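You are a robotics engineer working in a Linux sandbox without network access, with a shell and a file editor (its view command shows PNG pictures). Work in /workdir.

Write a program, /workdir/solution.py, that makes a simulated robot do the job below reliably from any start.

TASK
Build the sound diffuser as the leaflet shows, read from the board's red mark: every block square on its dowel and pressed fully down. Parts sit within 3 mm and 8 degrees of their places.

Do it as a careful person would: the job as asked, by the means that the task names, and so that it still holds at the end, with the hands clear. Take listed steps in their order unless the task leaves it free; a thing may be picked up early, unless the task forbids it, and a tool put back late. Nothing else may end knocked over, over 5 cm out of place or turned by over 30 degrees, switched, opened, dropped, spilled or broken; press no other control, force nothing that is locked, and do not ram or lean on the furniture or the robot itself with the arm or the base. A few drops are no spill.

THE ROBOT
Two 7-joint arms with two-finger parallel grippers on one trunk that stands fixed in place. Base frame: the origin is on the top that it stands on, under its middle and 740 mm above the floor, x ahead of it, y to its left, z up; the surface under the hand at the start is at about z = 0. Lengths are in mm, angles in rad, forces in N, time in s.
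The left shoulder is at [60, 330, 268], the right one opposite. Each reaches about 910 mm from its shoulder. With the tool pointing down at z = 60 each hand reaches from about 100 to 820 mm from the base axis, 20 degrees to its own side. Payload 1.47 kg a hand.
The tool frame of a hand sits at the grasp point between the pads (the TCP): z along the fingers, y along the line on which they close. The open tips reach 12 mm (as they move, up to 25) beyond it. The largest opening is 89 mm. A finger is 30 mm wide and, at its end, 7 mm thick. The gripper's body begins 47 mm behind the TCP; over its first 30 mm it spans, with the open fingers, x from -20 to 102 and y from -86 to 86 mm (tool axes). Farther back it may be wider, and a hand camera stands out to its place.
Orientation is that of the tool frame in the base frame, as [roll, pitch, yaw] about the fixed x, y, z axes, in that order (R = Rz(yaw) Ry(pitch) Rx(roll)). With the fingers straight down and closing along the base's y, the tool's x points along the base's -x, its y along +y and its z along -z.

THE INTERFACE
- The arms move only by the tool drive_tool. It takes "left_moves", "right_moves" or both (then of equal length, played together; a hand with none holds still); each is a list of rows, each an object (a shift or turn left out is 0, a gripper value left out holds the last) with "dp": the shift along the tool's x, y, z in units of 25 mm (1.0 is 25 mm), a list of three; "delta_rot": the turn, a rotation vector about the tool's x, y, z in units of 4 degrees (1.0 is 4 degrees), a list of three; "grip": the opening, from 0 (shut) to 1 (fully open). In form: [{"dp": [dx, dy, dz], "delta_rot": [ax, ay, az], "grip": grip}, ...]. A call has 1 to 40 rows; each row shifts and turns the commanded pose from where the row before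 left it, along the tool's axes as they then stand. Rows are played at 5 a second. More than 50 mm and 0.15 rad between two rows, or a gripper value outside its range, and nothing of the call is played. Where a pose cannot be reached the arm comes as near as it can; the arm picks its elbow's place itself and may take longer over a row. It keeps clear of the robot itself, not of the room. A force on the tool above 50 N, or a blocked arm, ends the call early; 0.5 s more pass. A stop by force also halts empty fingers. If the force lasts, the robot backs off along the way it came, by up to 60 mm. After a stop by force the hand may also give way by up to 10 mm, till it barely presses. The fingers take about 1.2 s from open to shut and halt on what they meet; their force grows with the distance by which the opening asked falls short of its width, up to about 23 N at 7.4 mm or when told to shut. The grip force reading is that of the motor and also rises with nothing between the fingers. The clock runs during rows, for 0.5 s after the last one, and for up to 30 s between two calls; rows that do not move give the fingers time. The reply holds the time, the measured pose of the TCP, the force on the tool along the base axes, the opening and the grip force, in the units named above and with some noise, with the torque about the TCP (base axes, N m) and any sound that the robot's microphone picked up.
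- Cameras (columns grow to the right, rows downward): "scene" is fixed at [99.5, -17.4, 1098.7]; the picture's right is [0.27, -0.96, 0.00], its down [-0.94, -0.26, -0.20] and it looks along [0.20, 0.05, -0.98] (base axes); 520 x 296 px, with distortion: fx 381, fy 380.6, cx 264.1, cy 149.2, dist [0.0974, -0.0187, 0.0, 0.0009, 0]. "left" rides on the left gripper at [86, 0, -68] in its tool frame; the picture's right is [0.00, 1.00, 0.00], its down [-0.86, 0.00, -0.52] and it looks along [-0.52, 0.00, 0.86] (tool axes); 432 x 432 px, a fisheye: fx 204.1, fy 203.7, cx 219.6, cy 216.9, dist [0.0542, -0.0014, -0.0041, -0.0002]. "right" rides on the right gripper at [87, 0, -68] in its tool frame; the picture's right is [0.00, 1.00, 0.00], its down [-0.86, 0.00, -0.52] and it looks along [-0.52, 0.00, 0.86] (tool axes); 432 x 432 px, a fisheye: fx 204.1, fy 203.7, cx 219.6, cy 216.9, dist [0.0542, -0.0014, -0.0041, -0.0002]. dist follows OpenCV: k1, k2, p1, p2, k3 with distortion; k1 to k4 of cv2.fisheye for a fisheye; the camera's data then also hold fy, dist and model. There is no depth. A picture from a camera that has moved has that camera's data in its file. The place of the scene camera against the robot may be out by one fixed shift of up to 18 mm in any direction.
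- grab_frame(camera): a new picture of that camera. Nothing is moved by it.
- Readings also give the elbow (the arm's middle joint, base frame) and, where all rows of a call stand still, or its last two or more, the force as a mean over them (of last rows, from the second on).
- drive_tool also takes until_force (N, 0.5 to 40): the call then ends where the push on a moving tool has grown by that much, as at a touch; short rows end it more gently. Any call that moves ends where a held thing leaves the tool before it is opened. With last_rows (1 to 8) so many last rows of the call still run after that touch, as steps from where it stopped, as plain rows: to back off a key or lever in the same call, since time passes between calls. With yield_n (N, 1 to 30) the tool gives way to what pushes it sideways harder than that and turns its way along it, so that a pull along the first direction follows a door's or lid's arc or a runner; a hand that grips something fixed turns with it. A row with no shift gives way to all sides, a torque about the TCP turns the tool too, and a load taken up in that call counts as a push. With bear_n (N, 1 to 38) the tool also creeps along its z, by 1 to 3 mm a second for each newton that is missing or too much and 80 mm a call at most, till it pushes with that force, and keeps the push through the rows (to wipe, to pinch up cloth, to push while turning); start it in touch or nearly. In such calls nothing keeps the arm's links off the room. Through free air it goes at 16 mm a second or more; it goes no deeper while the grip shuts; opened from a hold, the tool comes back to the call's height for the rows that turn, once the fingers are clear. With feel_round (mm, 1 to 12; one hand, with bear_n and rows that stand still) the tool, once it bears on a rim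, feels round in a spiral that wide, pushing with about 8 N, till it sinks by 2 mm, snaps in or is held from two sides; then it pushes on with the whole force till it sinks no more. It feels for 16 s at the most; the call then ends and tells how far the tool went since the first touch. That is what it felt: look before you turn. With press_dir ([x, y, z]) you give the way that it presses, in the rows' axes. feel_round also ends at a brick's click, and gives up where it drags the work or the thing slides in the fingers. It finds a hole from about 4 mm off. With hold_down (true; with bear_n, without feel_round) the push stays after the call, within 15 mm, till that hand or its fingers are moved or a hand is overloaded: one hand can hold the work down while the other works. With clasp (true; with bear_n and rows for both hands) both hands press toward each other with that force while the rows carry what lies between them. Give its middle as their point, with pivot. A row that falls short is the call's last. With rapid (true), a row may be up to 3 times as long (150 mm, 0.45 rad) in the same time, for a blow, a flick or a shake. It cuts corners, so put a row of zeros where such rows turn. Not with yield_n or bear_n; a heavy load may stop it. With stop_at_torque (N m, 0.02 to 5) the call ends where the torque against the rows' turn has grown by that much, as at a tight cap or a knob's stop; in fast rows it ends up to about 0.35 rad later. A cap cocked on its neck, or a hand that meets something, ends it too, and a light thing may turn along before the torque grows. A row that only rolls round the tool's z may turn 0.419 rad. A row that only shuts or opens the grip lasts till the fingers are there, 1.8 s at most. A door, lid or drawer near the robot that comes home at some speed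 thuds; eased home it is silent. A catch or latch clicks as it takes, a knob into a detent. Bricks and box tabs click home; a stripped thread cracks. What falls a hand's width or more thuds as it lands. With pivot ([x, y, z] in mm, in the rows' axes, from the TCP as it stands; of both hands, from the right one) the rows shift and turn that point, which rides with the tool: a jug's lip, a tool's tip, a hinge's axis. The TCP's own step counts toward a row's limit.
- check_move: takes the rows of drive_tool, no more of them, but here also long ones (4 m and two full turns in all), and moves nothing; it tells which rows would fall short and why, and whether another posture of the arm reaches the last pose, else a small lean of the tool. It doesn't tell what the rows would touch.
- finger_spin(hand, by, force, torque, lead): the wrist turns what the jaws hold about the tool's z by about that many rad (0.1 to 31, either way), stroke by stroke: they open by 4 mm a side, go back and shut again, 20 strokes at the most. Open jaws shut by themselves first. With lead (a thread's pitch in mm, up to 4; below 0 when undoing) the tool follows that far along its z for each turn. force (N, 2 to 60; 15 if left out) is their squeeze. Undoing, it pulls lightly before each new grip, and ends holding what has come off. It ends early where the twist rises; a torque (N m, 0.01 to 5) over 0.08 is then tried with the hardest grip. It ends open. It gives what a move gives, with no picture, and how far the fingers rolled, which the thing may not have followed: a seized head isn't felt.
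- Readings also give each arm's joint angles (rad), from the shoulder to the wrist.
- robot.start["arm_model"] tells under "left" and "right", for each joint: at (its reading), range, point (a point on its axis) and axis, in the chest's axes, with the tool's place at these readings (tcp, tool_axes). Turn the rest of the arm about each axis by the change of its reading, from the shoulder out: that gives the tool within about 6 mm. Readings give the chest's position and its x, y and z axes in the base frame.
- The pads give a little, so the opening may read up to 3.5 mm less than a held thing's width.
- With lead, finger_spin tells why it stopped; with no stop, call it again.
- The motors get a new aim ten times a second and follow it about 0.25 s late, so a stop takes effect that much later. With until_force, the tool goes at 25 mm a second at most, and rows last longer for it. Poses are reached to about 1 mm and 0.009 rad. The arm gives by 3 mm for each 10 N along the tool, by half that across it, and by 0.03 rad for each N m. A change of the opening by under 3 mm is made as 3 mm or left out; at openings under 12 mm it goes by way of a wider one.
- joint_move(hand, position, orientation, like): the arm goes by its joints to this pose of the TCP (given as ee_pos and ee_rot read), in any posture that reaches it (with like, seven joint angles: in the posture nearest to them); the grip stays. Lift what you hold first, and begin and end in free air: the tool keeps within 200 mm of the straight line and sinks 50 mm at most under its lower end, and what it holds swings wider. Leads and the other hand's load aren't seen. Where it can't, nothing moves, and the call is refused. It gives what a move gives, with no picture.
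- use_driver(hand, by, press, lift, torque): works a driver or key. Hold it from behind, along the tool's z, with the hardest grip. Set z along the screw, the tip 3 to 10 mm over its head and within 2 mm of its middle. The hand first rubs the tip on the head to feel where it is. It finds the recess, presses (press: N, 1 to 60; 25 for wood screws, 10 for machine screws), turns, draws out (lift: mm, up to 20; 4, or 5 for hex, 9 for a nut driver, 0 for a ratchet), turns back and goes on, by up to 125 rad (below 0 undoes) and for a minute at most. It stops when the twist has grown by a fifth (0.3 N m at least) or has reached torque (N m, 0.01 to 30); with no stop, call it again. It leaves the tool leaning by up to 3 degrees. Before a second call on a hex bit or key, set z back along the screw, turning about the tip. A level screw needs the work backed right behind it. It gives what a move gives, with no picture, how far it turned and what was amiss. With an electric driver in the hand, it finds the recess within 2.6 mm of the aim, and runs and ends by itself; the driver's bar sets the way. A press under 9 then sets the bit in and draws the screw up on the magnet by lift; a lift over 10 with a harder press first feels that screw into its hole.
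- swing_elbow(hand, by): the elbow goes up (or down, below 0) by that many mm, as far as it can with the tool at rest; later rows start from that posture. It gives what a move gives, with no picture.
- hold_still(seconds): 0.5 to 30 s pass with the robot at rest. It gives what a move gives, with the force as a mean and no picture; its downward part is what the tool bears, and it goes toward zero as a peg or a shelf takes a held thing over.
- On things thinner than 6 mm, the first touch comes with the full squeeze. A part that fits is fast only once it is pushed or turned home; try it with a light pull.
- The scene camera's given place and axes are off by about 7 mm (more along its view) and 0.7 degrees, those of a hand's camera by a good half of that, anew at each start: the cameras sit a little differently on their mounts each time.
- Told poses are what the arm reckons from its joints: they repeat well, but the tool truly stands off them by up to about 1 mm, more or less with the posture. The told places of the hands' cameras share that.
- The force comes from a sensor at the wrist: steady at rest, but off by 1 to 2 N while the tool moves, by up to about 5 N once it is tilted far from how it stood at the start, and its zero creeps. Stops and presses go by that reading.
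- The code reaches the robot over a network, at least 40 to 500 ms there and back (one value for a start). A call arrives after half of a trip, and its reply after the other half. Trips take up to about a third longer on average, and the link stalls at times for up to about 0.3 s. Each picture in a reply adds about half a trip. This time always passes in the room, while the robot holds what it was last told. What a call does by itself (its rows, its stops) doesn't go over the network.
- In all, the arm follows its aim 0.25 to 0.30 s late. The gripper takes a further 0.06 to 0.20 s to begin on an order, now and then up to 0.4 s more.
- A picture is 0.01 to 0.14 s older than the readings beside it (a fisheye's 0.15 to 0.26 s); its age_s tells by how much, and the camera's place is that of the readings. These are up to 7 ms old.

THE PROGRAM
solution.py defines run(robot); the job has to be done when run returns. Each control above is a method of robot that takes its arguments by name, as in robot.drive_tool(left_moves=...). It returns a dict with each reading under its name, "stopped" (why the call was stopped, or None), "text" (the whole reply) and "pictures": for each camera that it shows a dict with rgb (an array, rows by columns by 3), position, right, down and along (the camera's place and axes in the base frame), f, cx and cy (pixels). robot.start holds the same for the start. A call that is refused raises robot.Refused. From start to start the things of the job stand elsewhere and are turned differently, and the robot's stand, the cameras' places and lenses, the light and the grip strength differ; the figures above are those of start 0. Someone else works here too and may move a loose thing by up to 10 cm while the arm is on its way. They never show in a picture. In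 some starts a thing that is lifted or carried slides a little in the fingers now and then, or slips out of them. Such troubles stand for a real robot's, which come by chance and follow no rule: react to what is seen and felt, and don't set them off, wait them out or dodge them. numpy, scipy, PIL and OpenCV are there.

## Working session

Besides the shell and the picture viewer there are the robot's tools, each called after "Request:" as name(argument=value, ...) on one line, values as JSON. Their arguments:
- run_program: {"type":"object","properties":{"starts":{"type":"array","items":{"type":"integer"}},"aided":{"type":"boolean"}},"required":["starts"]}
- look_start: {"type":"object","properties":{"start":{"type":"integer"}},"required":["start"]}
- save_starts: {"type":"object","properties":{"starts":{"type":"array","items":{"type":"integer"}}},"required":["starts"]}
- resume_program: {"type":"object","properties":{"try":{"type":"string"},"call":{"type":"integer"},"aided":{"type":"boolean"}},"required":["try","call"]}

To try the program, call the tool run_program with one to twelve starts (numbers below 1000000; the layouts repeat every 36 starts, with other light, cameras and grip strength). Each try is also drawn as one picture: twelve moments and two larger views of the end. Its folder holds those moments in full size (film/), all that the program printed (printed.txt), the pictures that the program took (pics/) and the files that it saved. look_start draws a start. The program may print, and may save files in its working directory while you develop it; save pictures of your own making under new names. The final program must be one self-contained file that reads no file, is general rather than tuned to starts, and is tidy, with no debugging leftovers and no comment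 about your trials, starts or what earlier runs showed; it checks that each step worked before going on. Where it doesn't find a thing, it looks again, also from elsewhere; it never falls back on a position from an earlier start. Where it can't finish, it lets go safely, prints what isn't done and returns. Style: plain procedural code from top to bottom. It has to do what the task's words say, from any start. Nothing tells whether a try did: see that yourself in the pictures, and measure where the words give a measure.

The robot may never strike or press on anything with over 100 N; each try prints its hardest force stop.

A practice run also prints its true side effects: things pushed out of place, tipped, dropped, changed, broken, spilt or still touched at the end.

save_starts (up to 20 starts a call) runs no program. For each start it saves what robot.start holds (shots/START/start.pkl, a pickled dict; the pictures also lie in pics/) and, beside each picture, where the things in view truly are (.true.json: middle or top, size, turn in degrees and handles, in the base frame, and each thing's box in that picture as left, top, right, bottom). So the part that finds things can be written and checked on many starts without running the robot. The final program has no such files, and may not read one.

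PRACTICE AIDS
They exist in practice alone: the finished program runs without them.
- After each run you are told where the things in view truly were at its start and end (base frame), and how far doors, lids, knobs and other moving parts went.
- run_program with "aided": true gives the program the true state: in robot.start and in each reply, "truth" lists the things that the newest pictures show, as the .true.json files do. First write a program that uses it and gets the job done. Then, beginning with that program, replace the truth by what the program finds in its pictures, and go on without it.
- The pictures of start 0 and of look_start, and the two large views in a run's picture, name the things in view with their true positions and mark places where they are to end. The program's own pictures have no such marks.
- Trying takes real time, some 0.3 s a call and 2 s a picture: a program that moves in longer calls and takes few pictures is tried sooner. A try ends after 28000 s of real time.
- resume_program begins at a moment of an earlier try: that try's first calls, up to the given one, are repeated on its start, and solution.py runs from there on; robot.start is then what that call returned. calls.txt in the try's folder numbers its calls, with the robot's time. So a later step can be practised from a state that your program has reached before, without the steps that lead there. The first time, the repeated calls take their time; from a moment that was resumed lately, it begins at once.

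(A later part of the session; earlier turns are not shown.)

```bash
cd /workdir; cat src/p4* src/p5*
```

```text
# ---------------------------------------------------------------- fitting things to pictures
# A thing's "edges" are rows of a point, the edge's direction and the normals of the faces that meet there.

ON_TABLE = np.array([15, 15, 1e-4, 1e-6, 1e-6, 0.3])  # how far a pose may be off: x, y, z and turns
LEVEL = np.array([15, 15, 3, 1e-6, 1e-6, 0.3])
IN_FINGERS = np.array([3, 0.5, 3, 0.0015, 0.05, 0.005])
ANYHOW = np.array([8, 8, 8, 0.2, 0.2, 0.2])
CAMERA_SLACK = np.array([4, 4, 4, 0.01, 0.01, 0.01, 0.01])  # the same for a mount, and for the focal length


def line_edges(start, end, normals, step):
    count = max(2, round(norm(np.subtract(end, start)) / step))
    direction = np.subtract(end, start) / norm(np.subtract(end, start))
    return [[point, direction, *normals] for point in np.linspace(start, end, count + 2)[1:-1]]


def box_edges(half, step):
    edges = []
    for axis, sign_a, sign_b in itertools.product(range(3), (-1, 1), (-1, 1)):
        along, a, b = np.roll(np.eye(3), axis, 0) * [[1], [sign_a], [sign_b]]
        edges += line_edges((a + b - along) * half, (a + b + along) * half, (a, b), step)
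    return edges


def printed_edges(middle, half, step):
    """The outline of a rectangle on a thing's upper face."""
    corners = middle + np.array([[1, 1, 0], [-1, 1, 0], [-1, -1, 0], [1, -1, 0]]) * [*half, 0]
    return [edge for a, b in zip(corners, np.roll(corners, 1, 0))
            for edge in line_edges(a, b, ((0, 0, 1), (0, 0, 1)), step)]


def edges_in_view(view, edges, pose):
    """For one pose or many: the edge points' pixels, their directions there, and whether they face the camera."""
    seen_as = inv(camera_pose(view)) @ pose
    pixels = through_lens(view, put(seen_as, edges[:, 0]))
    along = through_lens(view, put(seen_as, edges[:, 0] + edges[:, 1])) - pixels
    eye = inv(seen_as)[..., :3, 3]
    facing = [eye @ edges[:, i].T > (edges[:, 0] * edges[:, i]).sum(1) for i in (2, 3)]
    return pixels, along / (norm(along, axis=-1, keepdims=True) + 1e-9), facing[0] | facing[1]


def measure_edges(view, thing, others, reach):
    """Looks across each visible edge for the picture's edge, up to `reach` pixels away.

    Returns the points, the normals in the picture, the offsets along them and the edges' contrast.
    """
    pixels, along, visible = edges_in_view(view, thing["edges"], thing["pose"])
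    points = put(thing["pose"], thing["edges"][:, 0])
    visible &= sample(view["open"], pixels) > 0.9
    visible &= ((pixels > reach + 2) & (pixels < len(view["open"]) - reach - 3)).all(1)
    visible[visible] = ~hidden(all_but(thing, others), camera_pose(view)[:3, 3], points[visible])
    normals = along[visible, ::-1] * [1, -1]
    steps = np.arange(-reach - 1.5, reach + 1.6, 0.25)
    profile = sample(view["rgb"], pixels[visible, None] + normals[:, None] * steps[:, None])
    slope, steps = norm(profile[:, 4:] - profile[:, :-4], axis=2), steps[2:-2]
    peak = (slope * np.exp(-0.5 * (steps / reach) ** 2)).argmax(1)
    near = slope * (np.abs(steps - steps[peak, None]) <= 1.5)
    top = np.maximum(near - 0.7 * near.max(1, keepdims=True), 1e-6)
    return points[visible], normals, top @ steps / top.sum(1), near.max(1) * 110 / (profile.mean((1, 2)) + 35)


def support(thing, views, others):
    """The share of the thing's visible edge points that the pictures bear out, and how many are visible."""
    hits = [np.zeros(0, bool)]
    for view in views:
        _, _, offsets, contrast = measure_edges(view, thing, others, 3)
        hits.append((np.abs(offsets) < 1) & (contrast > 4))
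    hits = np.concatenate(hits)
    return hits.sum() / max(len(hits), 1), len(hits)


def fit(things, views, others, slack, reaches=(5, 3, 2, 1.5, 1.5), cameras=()):
    """Moves the things, and the mounts of the given cameras, till their edges lie on the pictures' edges."""
    spread = np.concatenate([slack] * len(things) + [CAMERA_SLACK] * len(cameras))
    first = {id(camera): 6 * len(things) + 7 * k for k, camera in enumerate(cameras)}
    gone = np.zeros(len(spread))
    for reach in reaches:
        matrix, pull = np.diag(spread ** -2.0), -gone / spread ** 2
        for (k, thing), view in itertools.product(enumerate(things), views):
            points, normals, offsets, contrast = measure_edges(view, thing, others, reach)
            pixels, eye = project(view, points), camera_pose(view)
            slope = np.column_stack([((project(view, points + d) - pixels) * normals).sum(1) for d in np.eye(3)])
            rows = [slope, np.cross(points - thing["pose"][:3, 3], slope)]
            columns = list(range(6 * k, 6 * k + 6))
            if id(view["camera"]) in first:
                zoom = ((pixels - [view["lens"]["cx"], view["lens"]["cy"]]) * normals).sum(1)
                rows += [-slope @ eye[:3, :3], -np.cross(points - eye[:3, 3], slope) @ eye[:3, :3], zoom]
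                columns += range(first[id(view["camera"])], first[id(view["camera"])] + 7)
            rows = np.column_stack(rows)
            weights = ramp(contrast, 3, 12) / (1 + (3 * offsets / reach) ** 2) ** 2
            matrix[np.ix_(columns, columns)] += rows.T @ (rows * weights[:, None])
            pull[columns] += rows.T @ (offsets * weights)
        step = np.linalg.solve(matrix, pull)
        gone += step
        for thing, change in zip(things, step[:6 * len(things)].reshape(-1, 6)):
            middle = thing["pose"][:3, 3]
            thing["pose"] = shift(*middle) @ twist(change) @ shift(*-middle) @ thing["pose"]
        for camera, change in zip(cameras, step[6 * len(things):].reshape(-1, 7)):
            camera.update(mount=camera["mount"] @ twist(change[:6]), zoom=camera["zoom"] * (1 + change[6]))


def likeness(thing, poses, views):
    """How well the thing's edges and colour would suit the pictures at each of many poses, from 0 to 1."""
    inside = lattice(*[(-0.6, 0, 0.6)] * 3) * thing["half"]
    sums = np.zeros((4, len(poses)))
    for view in views:
        pixels, along, facing = edges_in_view(view, thing["edges"][::2], poses)
        found = sample(view["directions"], pixels)
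        agreement = found[..., 0] * (2 * along[..., 0] ** 2 - 1) + found[..., 1] * 2 * along.prod(-1)
        weights = facing * sample(view["open"], pixels)
        pixels = project(view, put(poses, inside))
        shown = sample(view["open"], pixels)
        colour = sample(view[thing["colour"]], pixels)
        sums += [(agreement * weights).sum(1), weights.sum(1), (colour * shown).sum(1), shown.sum(1)]
    return np.maximum(sums[0] / (sums[1] + 5), 0) * sums[2] / (sums[3] + 1)


def take_likeliest(thing, poses, views):
    scores = likeness(thing, poses, views)
    thing["pose"] = poses[scores.argmax()]
    return scores.max()


def search(thing, views, spreads):
    """Moves the thing to the likeliest of random poses, scattered round the best so far by each spread in turn."""
    chance = np.random.default_rng(0)
    best = thing["pose"][None]
    for spread in spreads:
        poses, steps = np.resize(best, (2000, 4, 4)), chance.normal(0, spread, (2000, 6))
        poses[:, :3, 3] += steps[:, :3]
        poses[:, :3, :3] = Rotation.from_rotvec(steps[:, 3:]).as_matrix() @ poses[:, :3, :3]
        poses = np.vstack([best, poses])
        best = poses[np.argsort(-likeness(thing, poses, views))[:40]]
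    thing["pose"] = best[0]


def poses_on_table(xs, ys, z, yaws):
    x, y, yaw = lattice(xs, ys, yaws).T
    poses = turn("z", yaw)
    poses[:, 0, 3], poses[:, 1, 3], poses[:, 2, 3] = x, y, z
    return poses


# ---------------------------------------------------------------- finding the things

HEIGHTS = {"beige": 30, "teal": 55, "brown": 80, "grey": 105}  # in the order of the leaflet's steps
WIDTH = 37
PLATE = np.array([110, 95, 10.5])  # the board's half sizes; its red mark lies along the side of -y
MARK = np.array([0, -85.7, PLATE[2]])
DOWELS = lattice(np.arange(-2, 3) * 38, np.arange(-1.5, 2) * 38 + 5, [PLATE[2]])
DOWEL_LENGTH, DOWEL_RADIUS = 11, 3.5
SHEET = np.array([210, 150, 0])  # the leaflet's half sizes
PLAN, PLAN_SCALE = np.array([126, -86.2, 0]), np.array([0.543, 0.543, 0])  # its drawing "from above"
CELL = 4
TABLE = np.stack(np.meshgrid(np.arange(-60, 860, CELL), np.arange(-1100, 800, CELL), [0.0],
                             indexing="ij"), -1)[:, :, 0]


def new_block(colour):
    block = box(np.eye(4), WIDTH / 2, WIDTH / 2, HEIGHTS[colour] / 2)
    return dict(block, colour=colour, edges=np.array(box_edges(block["half"] - 0.1, 4.5)),
                dowel=None, fast=False, moves=0)


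def new_board():
    edges = box_edges(PLATE, 8) + printed_edges(MARK, (35.3, 6), 5)
    for dowel, rim in itertools.product(DOWELS, turn("z", np.arange(8) * np.pi / 4)):
        outward, along = rim[:3, 0], rim[:3, 1]
        edges.append([dowel + [0, 0, DOWEL_LENGTH] + DOWEL_RADIUS * outward, along, -outward, -outward])
    return dict(box(shift(z=PLATE[2]), *PLATE), colour="grey", edges=np.array(edges), mark=MARK, scale=1)


def new_leaflet():
    edges = printed_edges(np.zeros(3), SHEET[:2], 20) + printed_edges(PLAN, (PLAN_SCALE * PLATE)[:2], 5)
    return dict(box(shift(z=135) @ turn("x", np.pi / 3), *SHEET), colour="grey", edges=np.array(edges),
                mark=PLAN + PLAN_SCALE * MARK, scale=PLAN_SCALE[0])


def spots(views, colour, heights, size, count):
    """The likeliest places of patches of this colour and size at these heights over the table."""
    layers = np.array([TABLE + [0, 0, height] for height in heights])
    share = np.array([votes(views, colour, layer) for layer in layers])
    narrow, wide = (ndimage.gaussian_filter(share, (0, blur / CELL, blur / CELL)) for blur in (size / 4, 25))
    blob = narrow - 0.8 * wide
    peaks = (blob == ndimage.maximum_filter(blob, 30 // CELL)) & (blob > 0.12) & (share > 0.25)
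    return layers[peaks][np.argsort(-blob[peaks])[:count]]


def find_by_mark(views, model, others):
    """The board or the leaflet, told by its red mark and its edges, or None."""
    found = []
    mark = put(model["pose"], [model["mark"]])[0]
    for spot in spots(views, "red", [mark[2]], 16, 8):
        thing, near = dict(model), nearest_views(views, spot, 3)
        steps = np.arange(-24, 25, 4) * model["scale"]
        poses = poses_on_table(spot[0] + steps, spot[1] + steps, spot[2], np.arange(0, 6.28, 0.07))
        redness = votes(near, "red", put(poses, lattice(np.arange(-30, 31, 10), [0], [0]) * model["scale"]))
        take_likeliest(thing, poses[np.argsort(-redness.mean(1))[:400]] @ shift(*-mark) @ model["pose"], near)
        fit([thing], near, others, ON_TABLE, (8, 8, 5, 5, 3, 2))
        found.append((likeness(thing, thing["pose"][None], near)[0], thing))
    score, thing = max(found, key=lambda entry: entry[0], default=(0, None))
    return thing if score > 0.2 else None


def read_pattern(views, leaflet, others):
    """The colour that the leaflet shows for each dowel, or None if it can't be read without doubt."""
    names = list(HEIGHTS)
    cells = PLAN + PLAN_SCALE * (DOWELS[:, None] + lattice((-7, 0, 7), (-7, 0, 7), [0]))
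    points = put(leaflet["pose"], cells.reshape(-1, 3))
    shares = np.zeros((len(DOWELS), len(names)))
    for view in nearest_views(views, points.mean(0), 4):
        pixels = project(view, points)
        shown = sample(view["open"], pixels) * ~hidden(others, camera_pose(view)[:3, 3], points)
        for k, name in enumerate(names):
            colour = sample(view["wood" if name == "beige" else name], pixels)
            shares[:, k] += (shown * colour).reshape(len(DOWELS), -1).mean(1)
    pattern = [names[k] for k in shares.argmax(1)]
    clear = (shares.max(1) > 0.6 * shares.sum(1) + 0.1).all()
    return pattern if clear and all(pattern.count(name) == 5 for name in names) else None


def unexplained(view, things, margin):
    """The view with the things' outlines, widened by `margin` mm, taken out of its open part."""
    rest = view["open"].copy()
    for thing in things:
        corners = lattice(*[(-1, -0.5, 0, 0.5, 1)] * 3) * (thing["half"] + margin)
        pixels = project(view, put(thing["pose"], corners))
        cv2.fillConvexPoly(rest, cv2.convexHull(pixels.round().astype(np.int32)), 0)
    return dict(view, open=rest)


def table_ends(views):
    """The x and the y at which the table's wood ends at the back wall and at the right wall."""
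    patches = ndimage.label(ndimage.binary_opening(votes(views, "wood", TABLE) > 0.5, iterations=2))[0]
    wood = patches == np.bincount(patches[patches > 0]).argmax()
    return TABLE[wood.sum(1) > 120 / CELL, 0, 0].max(), TABLE[0, wood.sum(0) > 250 / CELL, 1].min()


def find_clutter(views, known, ground):
    """Points that fill whatever else stands on these points of the table."""
    views = [unexplained(view, known, 5) for view in views]
    for view in views:
        view["strange"] = cv2.dilate((1 - view["wood"]) * view["open"], np.ones((3, 3)))
    layers = []
    for height in range(4, 280, 8):
        share = votes(views, "strange", ground + [0, 0, height])
        layers.append(ground[share > 0.7] + [0, 0, height])
        ground = ground[share > (0.3 if height < 30 else 0.7)]
    return np.vstack(layers)


def overlap(a, b):
    """How deep two things reach into each other."""
    return -box_distances([b], put(a["pose"], lattice(*[(-1, -0.5, 0, 0.5, 1)] * 3) * a["half"])).min()


def certainty(block, views, others):
    return likeness(block, block["pose"][None], views)[0] * support(block, views, others)[0]


def surest(found, known):
    """The found blocks in the order of their certainty, without those that reach into something surer."""
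    blocks = []
    for block in sorted(found, key=lambda b: -b["certainty"]):
        if all(overlap(block, other) < 4 for other in known + blocks):
            blocks.append(block)
    return blocks


def find_standing(views, colour, known):
    """Blocks of this colour that seem to stand on the table and are not among the known things."""
    found = []
    for spot in spots(views, colour, [HEIGHTS[colour]], WIDTH, 16):
        if box_distances(known, spot[None] * [1, 1, 0.5]).min() < 8:
            continue
        block, near = new_block(colour), nearest_views(views, spot, 4)
        steps = np.arange(-12, 13, 4)
        poses = poses_on_table(spot[0] + steps, spot[1] + steps, spot[2] / 2, np.arange(7) * np.pi / 14)
        if take_likeliest(block, poses, near) > 0.1:
            fit([block], near, known, ON_TABLE, (3, 2, 1.5))
            found.append(dict(block, certainty=certainty(block, near, known)))
    return surest(found, known)


def fit_fallen(views, colour, spot, known):
    """The block of this colour, turned any way, that best suits the pictures near this spot."""
    near, found = nearest_views(views, spot, 4), []
    for attitude, tumble in ((0, 0.02), (np.pi / 2, 0.02), (0, 2)):
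        block = dict(new_block(colour), pose=shift(*spot) @ turn("y", attitude))
        search(block, near, [[8, 8, 12, tumble, tumble, 2]] + [ANYHOW * scale for scale in (0.5, 0.3, 0.15)])
        fit([block], near, known, ANYHOW)
        found.append(dict(block, certainty=certainty(block, near, known)))
    return max(found, key=lambda b: b["certainty"])


def find_fallen(views, colour, known, room):
    """Blocks of this colour that seem to lie anywhere in the room and are not among the known things."""
    alike = [thing for thing in known if "dowel" in thing and thing["colour"] == colour]
    rest = [dict(view, **{colour: view[colour] * unexplained(view, alike, 1)["open"]}) for view in views]
    places = spots(rest, colour, range(20, 150, 14), WIDTH, 60)
    places = places[box_distances(known + room, places).min(0) > 8]
    return surest([fit_fallen(views, colour, spot, known) for spot in places[:6]], known + room)


def hole_darkness(block, views, others):
    """How much darker the middle of the block's underside is than the rest; 0.15 if no view shows it."""
    points = put(block["pose"], lattice((0, -11, 11), (0, -11, 11), [-block["half"][2]]))
    total, weights = 0.15 * 0.01, 0.01
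    for view in nearest_views(views, points[0], 5):
        eye = camera_pose(view)[:3, 3]
        facing = (points[0] - eye) @ block["pose"][:3, 2] / norm(points[0] - eye)
        if facing > 0.25 and not hidden(others, eye, points).any():
            light = np.log(sample(view["rgb"], project(view, points)).mean(1) + 4)
            total, weights = total + facing * (np.median(light[1:]) - light[0]), weights + facing
    return total / weights


def with_hole_below(block, views, others):
    """The block with its frame turned so that its z points away from the end with the hole."""
    return max(block, dict(block, pose=block["pose"] @ turn("x", np.pi)), key=lambda b: hole_darkness(b, views, others))
```

```bash
cd /workdir; cat src/p6* src/p7*
```

```text
# ---------------------------------------------------------------- planning

OPENING = 49  # of the fingers, on the way to a block and from it
GRIP_DEPTH = 20  # less than the step between two heights, so the fingers stay over the neighbours
CARRY_HEIGHT = 148  # of the lowest point of the hand or its load
SLIDES = (0, 6, -6, 12, -12, 18, -18, 22, -22)  # of the fingers from a block's middle
TILTS = np.radians([0, 12, -12, 25, -25, 35, -35, 45, -45, 58, -58, 70, -70, 90, -90])
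BASES = np.array([[60, 330], [60, -330]])  # of the arms
NEAREST, FARTHEST = 106.5, 860  # that the fingers get from a base
TRUNK = [box(shift(0, 0, 42), 50, 50, 42), box(shift(-22, 0, 100), 95, 32, 17),
         box(shift(-10, 0, 110) @ turn("y", -0.265) @ shift(z=320), 26, 26, 320),
         box(shift(-140, 0, 900), 110, 130, 180)]
TRUNK += [box(shift(*base, 6) @ turn("z", k * np.pi / 4), 62, 26, 6) for base in BASES for k in range(4)]
QUARTER_TURNS = turn("z", np.arange(4) * np.pi / 2)


def room_boxes(back, right):
    """The table and the walls at x = back and y = right."""
    return [box(shift(*middle), 2000, 2000, 2000)
            for middle in ((0, 0, -2000), (back + 2000, 0, 0), (0, right - 2000, 0))]


def things(job):
    """All that is known to stand on the table."""
    return job["fixtures"] + ([job["board"]] if job["board"] else []) + job["blocks"]


def robot_shape(hand, q, opening):
    return np.vstack(arm_shapes(hand, q) + [moved(tool_pose(hand, q), gripper_shape(opening))])


def load_shape(block, grip):
    """A held block as balls in the tool frame; `grip` is the tool's pose in the block's frame."""
    points = lattice((-1, 1), (-1, 1), np.linspace(-1, 1, 5)) * (block["half"] - 7)
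    return moved(inv(grip), balls(points, 9))


def surroundings(job, hand, other_q, without=None):
    """What this hand has to keep clear of while the other arm has the joint angles other_q."""
    boxes = all_but(without, things(job))
    if job["board"]:
        boxes += [box(job["board"]["pose"] @ shift(*d), DOWEL_RADIUS, DOWEL_RADIUS, DOWEL_LENGTH - 2) for d in DOWELS]
    other = robot_shape(OTHER[hand], other_q, OPENING)
    other = other[(other[:, 3] > 25) | (np.arange(len(other)) % 5 == 0)] + [0, 0, 0, 12]
    return {"boxes": job["room"] + boxes, "clutter": job["clutter"], "other arm": other}


def ball_gap(a, b):
    return (cdist(a[:, :3], b[:, :3]) - a[:, 3:] - b[:, 3]).min()


def clutter_gap(world, shape):
    return (world["clutter"].query(shape[:, :3], distance_upper_bound=shape[:, 3].max() + 30)[0] - shape[:, 3]).min()


def gap(world, shape):
    """The least distance of a shape from its surroundings, up to 30 mm. Thick parts get a wider berth."""
    points, radii = shape[:, :3], 1.2 * shape[:, 3]
    middle = points.mean(0)
    rough = box_distances(world["boxes"], middle[None])[:, 0] - (norm(points - middle, axis=1) + radii).max()
    near = [b for b, distance in zip(world["boxes"], rough) if distance < 30]
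    gaps = [30, ball_gap(shape, world["other arm"]), clutter_gap(world, shape * [1, 1, 1, 1.4])]
    return min(gaps + ([(box_distances(near, points) - radii).min()] if near else []))


def arm_gap(world, hand, q, shape):
    """The least distance of the arm's links from their surroundings, and of the hand from its own arm."""
    links = arm_shapes(hand, q)
    far_end = np.vstack(links[5:] + [moved(tool_pose(hand, q), shape)])
    return min(gap(world, np.vstack(links[1:])), ball_gap(far_end, np.vstack(links[:2])) - 24,
               ball_gap(far_end, links[2]) - 12, ball_gap(far_end[-len(shape):], np.vstack(links[3:5])) - 8)


def awkwardness(q):
    """Zero for an arm with its elbow and wrist in one upright plane and its joints well within their ranges."""
    near_limits = np.maximum(np.abs(q[..., [0, 4, 6]]) - [1.5, 1.5, 2.1], 0) @ [1, 2, 1]
    return np.abs(q[..., 2]) + np.abs(q[..., 4]) + near_limits


def unlike_postures(hand, pose, count):
    """A few clearly different postures for this pose, the least awkward first."""
    choice = postures(hand, pose)
    for _ in range(count):
        if len(choice):
            q = choice[awkwardness(choice).argmin()]
            choice = choice[np.abs(choice - q).max(1) > 0.35]
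            yield q


def clear_posture(world, hand, pose, shape):
    if gap(world, moved(pose, shape)) > 10:
        return next((q for q in unlike_postures(hand, pose, 10) if arm_gap(world, hand, q, shape) > 8), None)


def lowest(pose, shape):
    return (put(pose, shape[:, :3])[:, 2] - shape[:, 3]).min()


def lean(pose):
    """The angle of the fingers from straight down."""
    return np.arccos(np.clip(-pose[2, 2], -1, 1))


def raised(pose, height):
    """The tool's pose this much higher, in the plane of its finger pads."""
    up = [0, 0, 1] - pose[2, 1] * pose[:3, 1]
    return shift(*up * height / up[2]) @ pose


def plan_descent(world, hand, pose, load):
    """How the open hand can come straight down to this pose: the cost and the postures above it, or None."""
    fingers = put(pose, lattice([0], (-OPENING / 2 - 4, -WIDTH / 2, WIDTH / 2, OPENING / 2 + 4), [0]))
    from_bases = cdist(BASES, fingers[:, :2])
    in_reach = from_bases.min() > NEAREST and from_bases[HANDS.index(hand)].min() < FARTHEST
    if not in_reach or lean(pose) > 1.3 or abs(pose[2, 1]) > 0.75:
        return None
    shape = gripper_shape(OPENING)
    rises = [max(40, CARRY_HEIGHT - lowest(pose, s)) for s in (shape, np.vstack([shape, load]))]
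    room = 30
    for rise in (0, 20, 45, 80, *rises):
        room = min(room, gap(world, moved(raised(pose, rise), shape)))
        if room < 2:
            return None
    levels = [postures(hand, raised(pose, rise)) for rise in (rises[0] / 2, *rises)]
    if not all(len(level) for level in levels):
        return None
    for q in unlike_postures(hand, pose, 14):
        path = [q]
        for level in levels:
            path.append(level[(norm(level - path[-1], axis=1) + 0.4 * awkwardness(level)).argmin()])
        if np.abs(np.diff(path, axis=0)).max() < 0.7 and all(arm_gap(world, hand, p, shape) > 3 for p in path):
            berth = clutter_gap(world, np.vstack(arm_shapes(hand, q)[5:]) * [1, 1, 1, 2.5])
            cost = awkwardness(np.array(path)).max() + max(0, -berth) / 15 + max(0, NEAREST + 10 - from_bases.min()) / 4
            return {"cost": cost, "squeeze": max(0, 12 - room) ** 2 / 25, "empty": path[2], "loaded": path[3]}


def grips(block, goals):
    """The tool's poses in the block's frame for taking it by one end, each with its cost, the cheapest first."""
    found = []
    for end, slide, tilt, quarter in itertools.product((0, np.pi), SLIDES, TILTS, QUARTER_TURNS):
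        depth = GRIP_DEPTH - 10 * np.cos(tilt) - 15 * abs(np.sin(tilt)) + 4 * (abs(slide) > 15)
        grip = turn("x", end) @ quarter @ pointing_down(slide, 0, block["half"][2] - depth, 0) @ turn("y", tilt)
        leans = lean(block["pose"] @ grip) + min(lean(pose @ grip) for _, pose in goals[:4])
        found.append((3.5 * leans + abs(slide) / 3, grip @ shift(z=10 - tip_reach(WIDTH))))
    return sorted(found, key=lambda entry: entry[0])


def plan_setting_down(world, hand, block, grip, goals):
    """The first few ways to bring a gripped block to one of the goals, which are pairs of a dowel and a pose."""
    options = []
    for dowel, pose in goals:
        if len(options) < 6 and abs((pose @ grip)[2, 1]) < 0.1:
            descent = plan_descent(world, hand, pose @ grip, load_shape(block, grip))
            options += [dict(descent, dowel=dowel, goal=pose)] if descent else []
    return options


def plan_move(job, block, goals, limit=np.inf):
    """The cheapest way, under the limit, to take the block and bring it to one of the goals, or None."""
    best = None
    worlds = {hand: surroundings(job, hand, job["rest"][OTHER[hand]], block) for hand in HANDS}
    for (cost, grip), hand in itertools.product(grips(block, goals) if goals else [], HANDS):
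        pose = block["pose"] @ grip
        cost += 0.3 * (hand != job["busy"])
        cost += sum(8 / (1 + norm((inv(p) @ pose)[:3, 3] / 5) ** 2 + norm(rotvec(inv(p) @ pose) / 0.2) ** 2)
                    for p in job["failed"][hand] if cost < limit)
        pick = cost < limit and plan_descent(worlds[hand], hand, pose, load_shape(block, grip))
        cost += pick["cost"] + pick["squeeze"] if pick else np.inf
        for place in plan_setting_down(worlds[hand], hand, block, grip, goals) if cost < limit else []:
            total = cost + place["cost"] + 0.15 * np.abs(place["loaded"] - pick["loaded"]).max()
            if total < limit:
                best = {"cost": total, "hand": hand, "block": block, "grip": grip, "pick": pick, "place": place}
                limit = total
    return best


def upright(block):
    return block["pose"][2, 2] > 0.9


def seat(job, block, dowel):
    return job["board"]["pose"] @ shift(*DOWELS[dowel]) @ shift(z=block["half"][2])


def free_dowels(job, colour):
    taken = [block["dowel"] for block in job["blocks"]]
    return [k for k, wanted in enumerate(job["pattern"]) if wanted == colour and k not in taken]


def dowel_goals(job, block):
    dowels = free_dowels(job, block["colour"]) if upright(block) else []
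    return [(dowel, seat(job, block, dowel) @ quarter) for dowel in dowels for quarter in QUARTER_TURNS]


def table_goals(job, block, attitudes, least_room, least_way=0):
    """Poses for the block on free parts of the table, those with much room and near to the board first."""
    points = lattice(np.arange(140, 600, 15), np.arange(-800, 600, 15), [15])
    points = points[norm(points - block["pose"][:3, 3], axis=1) >= least_way]
    boxes = job["room"][1:] + all_but(block, things(job))
    room = np.minimum(box_distances(boxes, points).min(0), job["clutter"].query(points)[0] - 20)
    away, from_bases = norm(points - job["board"]["pose"][:3, 3], axis=1), cdist(BASES, points[:, :2]).min(0)
    order = np.argsort(0.15 * away + 0.1 * np.abs(from_bases - 380) - np.minimum(room, 100))
    points = points[order][((room > least_room) & (away < 600) & (from_bases > 200))[order]]
    headings = turn("z", yaw_of(job["board"]["pose"]) + 0.6 * block["moves"]) @ QUARTER_TURNS
    places = []
    while len(points) and len(places) < 10:
        places.append(shift(*points[0, :2]))
        points = points[norm(points - points[0], axis=1) > 70]
    return [(None, place @ heading @ attitude) for place in places for heading in headings for attitude in attitudes]


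def standing_goals(job, block):
    return table_goals(job, block, [shift(z=block["half"][2])], 45)


def distant_goals(job, block):
    return table_goals(job, block, [shift(z=block["half"][2])], 45, 300)


def lying_goals(job, block):
    on_its_side = shift(-block["half"][2] / 2, 0, WIDTH / 2) @ turn("y", np.pi / 2)
    return table_goals(job, block, on_its_side @ QUARTER_TURNS, 90)


def rest_posture(job, hand):
    """A posture that is out of the other arm's way."""
    world = surroundings(job, hand, joints(job, OTHER[hand]))
    for angle in (-0.8, -0.4, 0):
        pose = shift(60, -330) @ turn("z", angle) @ pointing_down(300, 0, 380, 0)
        q = clear_posture(world, hand, MIRROR[hand] @ pose @ MIRROR[hand], gripper_shape(OPENING))
        if q is not None:
            return q
    return joints(job, hand)


def joints(job, hand):
    return np.array(job["reading"][hand + "_joint angles"])


def clearance(world, hand, q, shape):
    return min(gap(world, moved(tool_pose(hand, q), shape)) - 5, arm_gap(world, hand, q, shape))


def sweep_is_clear(world, hand, start, end, shape):
    """Whether the joint move is free; one that begins within the margins may come no closer."""
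    least = np.clip(clearance(world, hand, start, shape) - 1, -15, 0)
    count = int(np.abs((end - start) * [3, 3, 2, 2, 1, 1, 0.7]).max() / 0.15) + 3
    return all(clearance(world, hand, q, shape) > least for q in np.linspace(start, end, count)[1:-1])


def legs(hand, start, end, loaded):
    """Splits a joint move till, in each part, the tool keeps near to the straight line and hardly tips its load."""
    poses = np.array([tool_pose(hand, q) for q in np.linspace(start, end, 9)])
    way, up = poses[:, :3, 3], poses[:, 2, :3]
    strays = norm(way - np.linspace(way[0], way[-1], 9), axis=1).max() > 140
    sinks = way[:, 2].min() < way[[0, -1], 2].min() - 30
    tips = loaded and norm(up - up[0], axis=1).max() > 0.24
    if strays or sinks or tips:
        return legs(hand, start, (start + end) / 2, loaded) + legs(hand, (start + end) / 2, end, loaded)
    return [end]


def plan_route(world, hand, start, end, shape):
    """Postures that lead from start to end through free air; none if there is no way."""
    if sweep_is_clear(world, hand, start, end, shape):
        return [start, end]
    chance = np.random.default_rng(0)
    from_start, to_end = [], []
    for k in range(150):
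        via = start + chance.uniform(0, 1, 7) * (end - start) + chance.normal(0, 0.1 + k / 300, 7)
        via = np.clip(via - [0, 0.25, 0, 0.1, 0, 0, 0], JOINT_LOW, JOINT_HIGH)
        pose = tool_pose(hand, via)
        if pose[0, 3] < 0 or lean(pose) > 1.4 or clearance(world, hand, via, shape) < 10:
            continue
        if sweep_is_clear(world, hand, start, via, shape):
            from_start.append(via)
        if sweep_is_clear(world, hand, end, via, shape):
            to_end.append(via)
        for a, b in itertools.product(from_start[::-1], to_end[::-1]):
            if (a is via or b is via) and sweep_is_clear(world, hand, a, b, shape):
                return [start, a, end] if a is b else [start, a, b, end]
    return []


# ---------------------------------------------------------------- moving and looking
# A step that doesn't work raises a RuntimeError; the main loop then frees the hand and looks afresh.

def require(condition, trouble):
    if not condition:
        raise RuntimeError(trouble)


def hand_pose(job, hand):
    return told_pose(job["reading"], hand)


def drive(job, hand, rows, **options):
    job["reading"] = job["robot"].drive_tool(**{hand + "_moves": rows}, **options)
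    job["snaps"] += "snap" in (job["reading"].get("heard") or "")


def set_opening(job, hand, opening):
    if abs(job["reading"][hand + "_opening"] - opening) > 2:
        drive(job, hand, [{"grip": opening / 88.7}])


def rows_between(start, end, step):
    way, spin = end[:3, 3] - start[:3, 3], rotvec(inv(start) @ end)
    count = int(max(norm(way) / step, norm(spin) / 0.05)) + 3
    axes = [(start @ twist([0, 0, 0, *spin * k / count]))[:3, :3] for k in range(count)]
    return [{"dp": (way @ a / count / 25).tolist(), "delta_rot": (spin / count / np.radians(4)).tolist()}
            for a in axes]


def move(job, hand, goals, step=20, **options):
    """Moves the tool in straight lines through the goal poses. Tells whether nothing stopped it."""
    lag = inv(hand_pose(job, hand)) @ job["aim"][hand]
    aims = [job["aim"][hand]] + [goal @ lag for goal in goals]
    rows = [row for a, b in zip(aims, aims[1:]) for row in rows_between(a, b, step)]
    drive(job, hand, rows, **options)
    job["aim"][hand] = hand_pose(job, hand) if job["reading"]["stopped"] else aims[-1]
    #: dbg("move", hand, goals[-1][:3, 3], "err", hand_pose(job, hand)[:3, 3] - goals[-1][:3, 3], np.degrees(rotvec(hand_pose(job, hand) @ inv(goals[-1]))), "F", job["reading"][hand + "_contact_force"], bool(job["reading"]["stopped"]))
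    return not job["reading"]["stopped"]


def bear_down(job, hand, force, **options):
    """Pushes straight down with this force."""
    down = -hand_pose(job, hand)[2, :3]
    #: before = hand_pose(job, hand)
    drive(job, hand, [{"dp": [0, 0, 0]}] * 8, bear_n=force, press_dir=down.tolist(), **options)
    job["aim"][hand] = hand_pose(job, hand)
    #: dbg("bear", force, (inv(before) @ hand_pose(job, hand))[:3, 3], "F", job["reading"][hand + "_contact_force"], job["reading"][hand + "_wrist_torque"])


def is_loaded(job, hand):
    return job["held"] is not None and hand == job["holder"]


def hand_shape(job, hand):
    """The gripper and its load as balls in the tool frame."""
    shape = gripper_shape(job["reading"][hand + "_opening"])
    return np.vstack([shape, load_shape(job["held"], job["grip"])]) if is_loaded(job, hand) else shape


def rise(job, hand):
    """Lifts the hand straight up till it and its load are over everything on the table."""
    way = CARRY_HEIGHT - lowest(hand_pose(job, hand), hand_shape(job, hand))
    if way > 3:
        require(move(job, hand, [shift(z=way) @ hand_pose(job, hand)]), f"the {hand} hand stopped on its way up")


def travel(job, hand, q):
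    """Brings the arm to these joint angles through free air. Tells whether there was a way."""
    if np.abs(q - joints(job, hand)).max() < 0.07:
        return True
    world = surroundings(job, hand, joints(job, OTHER[hand]))
    route = plan_route(world, hand, joints(job, hand), q, hand_shape(job, hand))
    for via in [via for a, b in zip(route, route[1:]) for via in legs(hand, a, b, is_loaded(job, hand))]:
        pose = tool_pose(hand, via)
        angles = Rotation.from_matrix(pose[:3, :3]).as_euler("xyz")
        try:
            job["reading"] = job["robot"].joint_move(hand=hand, position=pose[:3, 3].tolist(),
                                                     orientation=angles.tolist(), like=via.tolist())
        except job["robot"].Refused:
            return False
        job["aim"][hand] = hand_pose(job, hand) if job["reading"]["stopped"] else pose
        #: dbg("travel", hand, pose[:3, 3], via, "dq", np.abs(joints(job, hand) - via).max(), job["reading"]["stopped"])
        require(not job["reading"]["stopped"], f"the {hand} arm stopped on its way: {job['reading']['stopped']}")
    #: if not route: dbg("NO ROUTE", hand, joints(job, hand), q)
    return bool(route)


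def take_turn(job, hand):
    """Moves the other arm out of this hand's way."""
    require(travel(job, OTHER[hand], job["rest"][OTHER[hand]]), f"the {OTHER[hand]} arm can't make way")
    job["busy"] = hand


def look(job, hand):
    """A new picture from this hand's camera, taken once the arm has settled."""
    job["reading"] = job["robot"].hold_still(seconds=0.5)
    picture = job["robot"].grab_frame(camera=hand)["pictures"][hand]
    body = [link for h in HANDS for link in arm_shapes(h, joints(job, h))]
    body += [moved(hand_pose(job, h), hand_shape(job, h)) for h in HANDS]
    return make_view(job["cameras"][hand], picture, hand_pose(job, hand), np.vstack(body))


def look_from(job, hand, pose):
    """A list with the picture from this pose of the tool; it is empty if the arm has no room there."""
    world = surroundings(job, hand, job["rest"][OTHER[hand]])
    q = clear_posture(world, hand, pose, hand_shape(job, hand))
    if q is None:
        return []
    take_turn(job, hand)
    return [look(job, hand)] if travel(job, hand, q) else []
```

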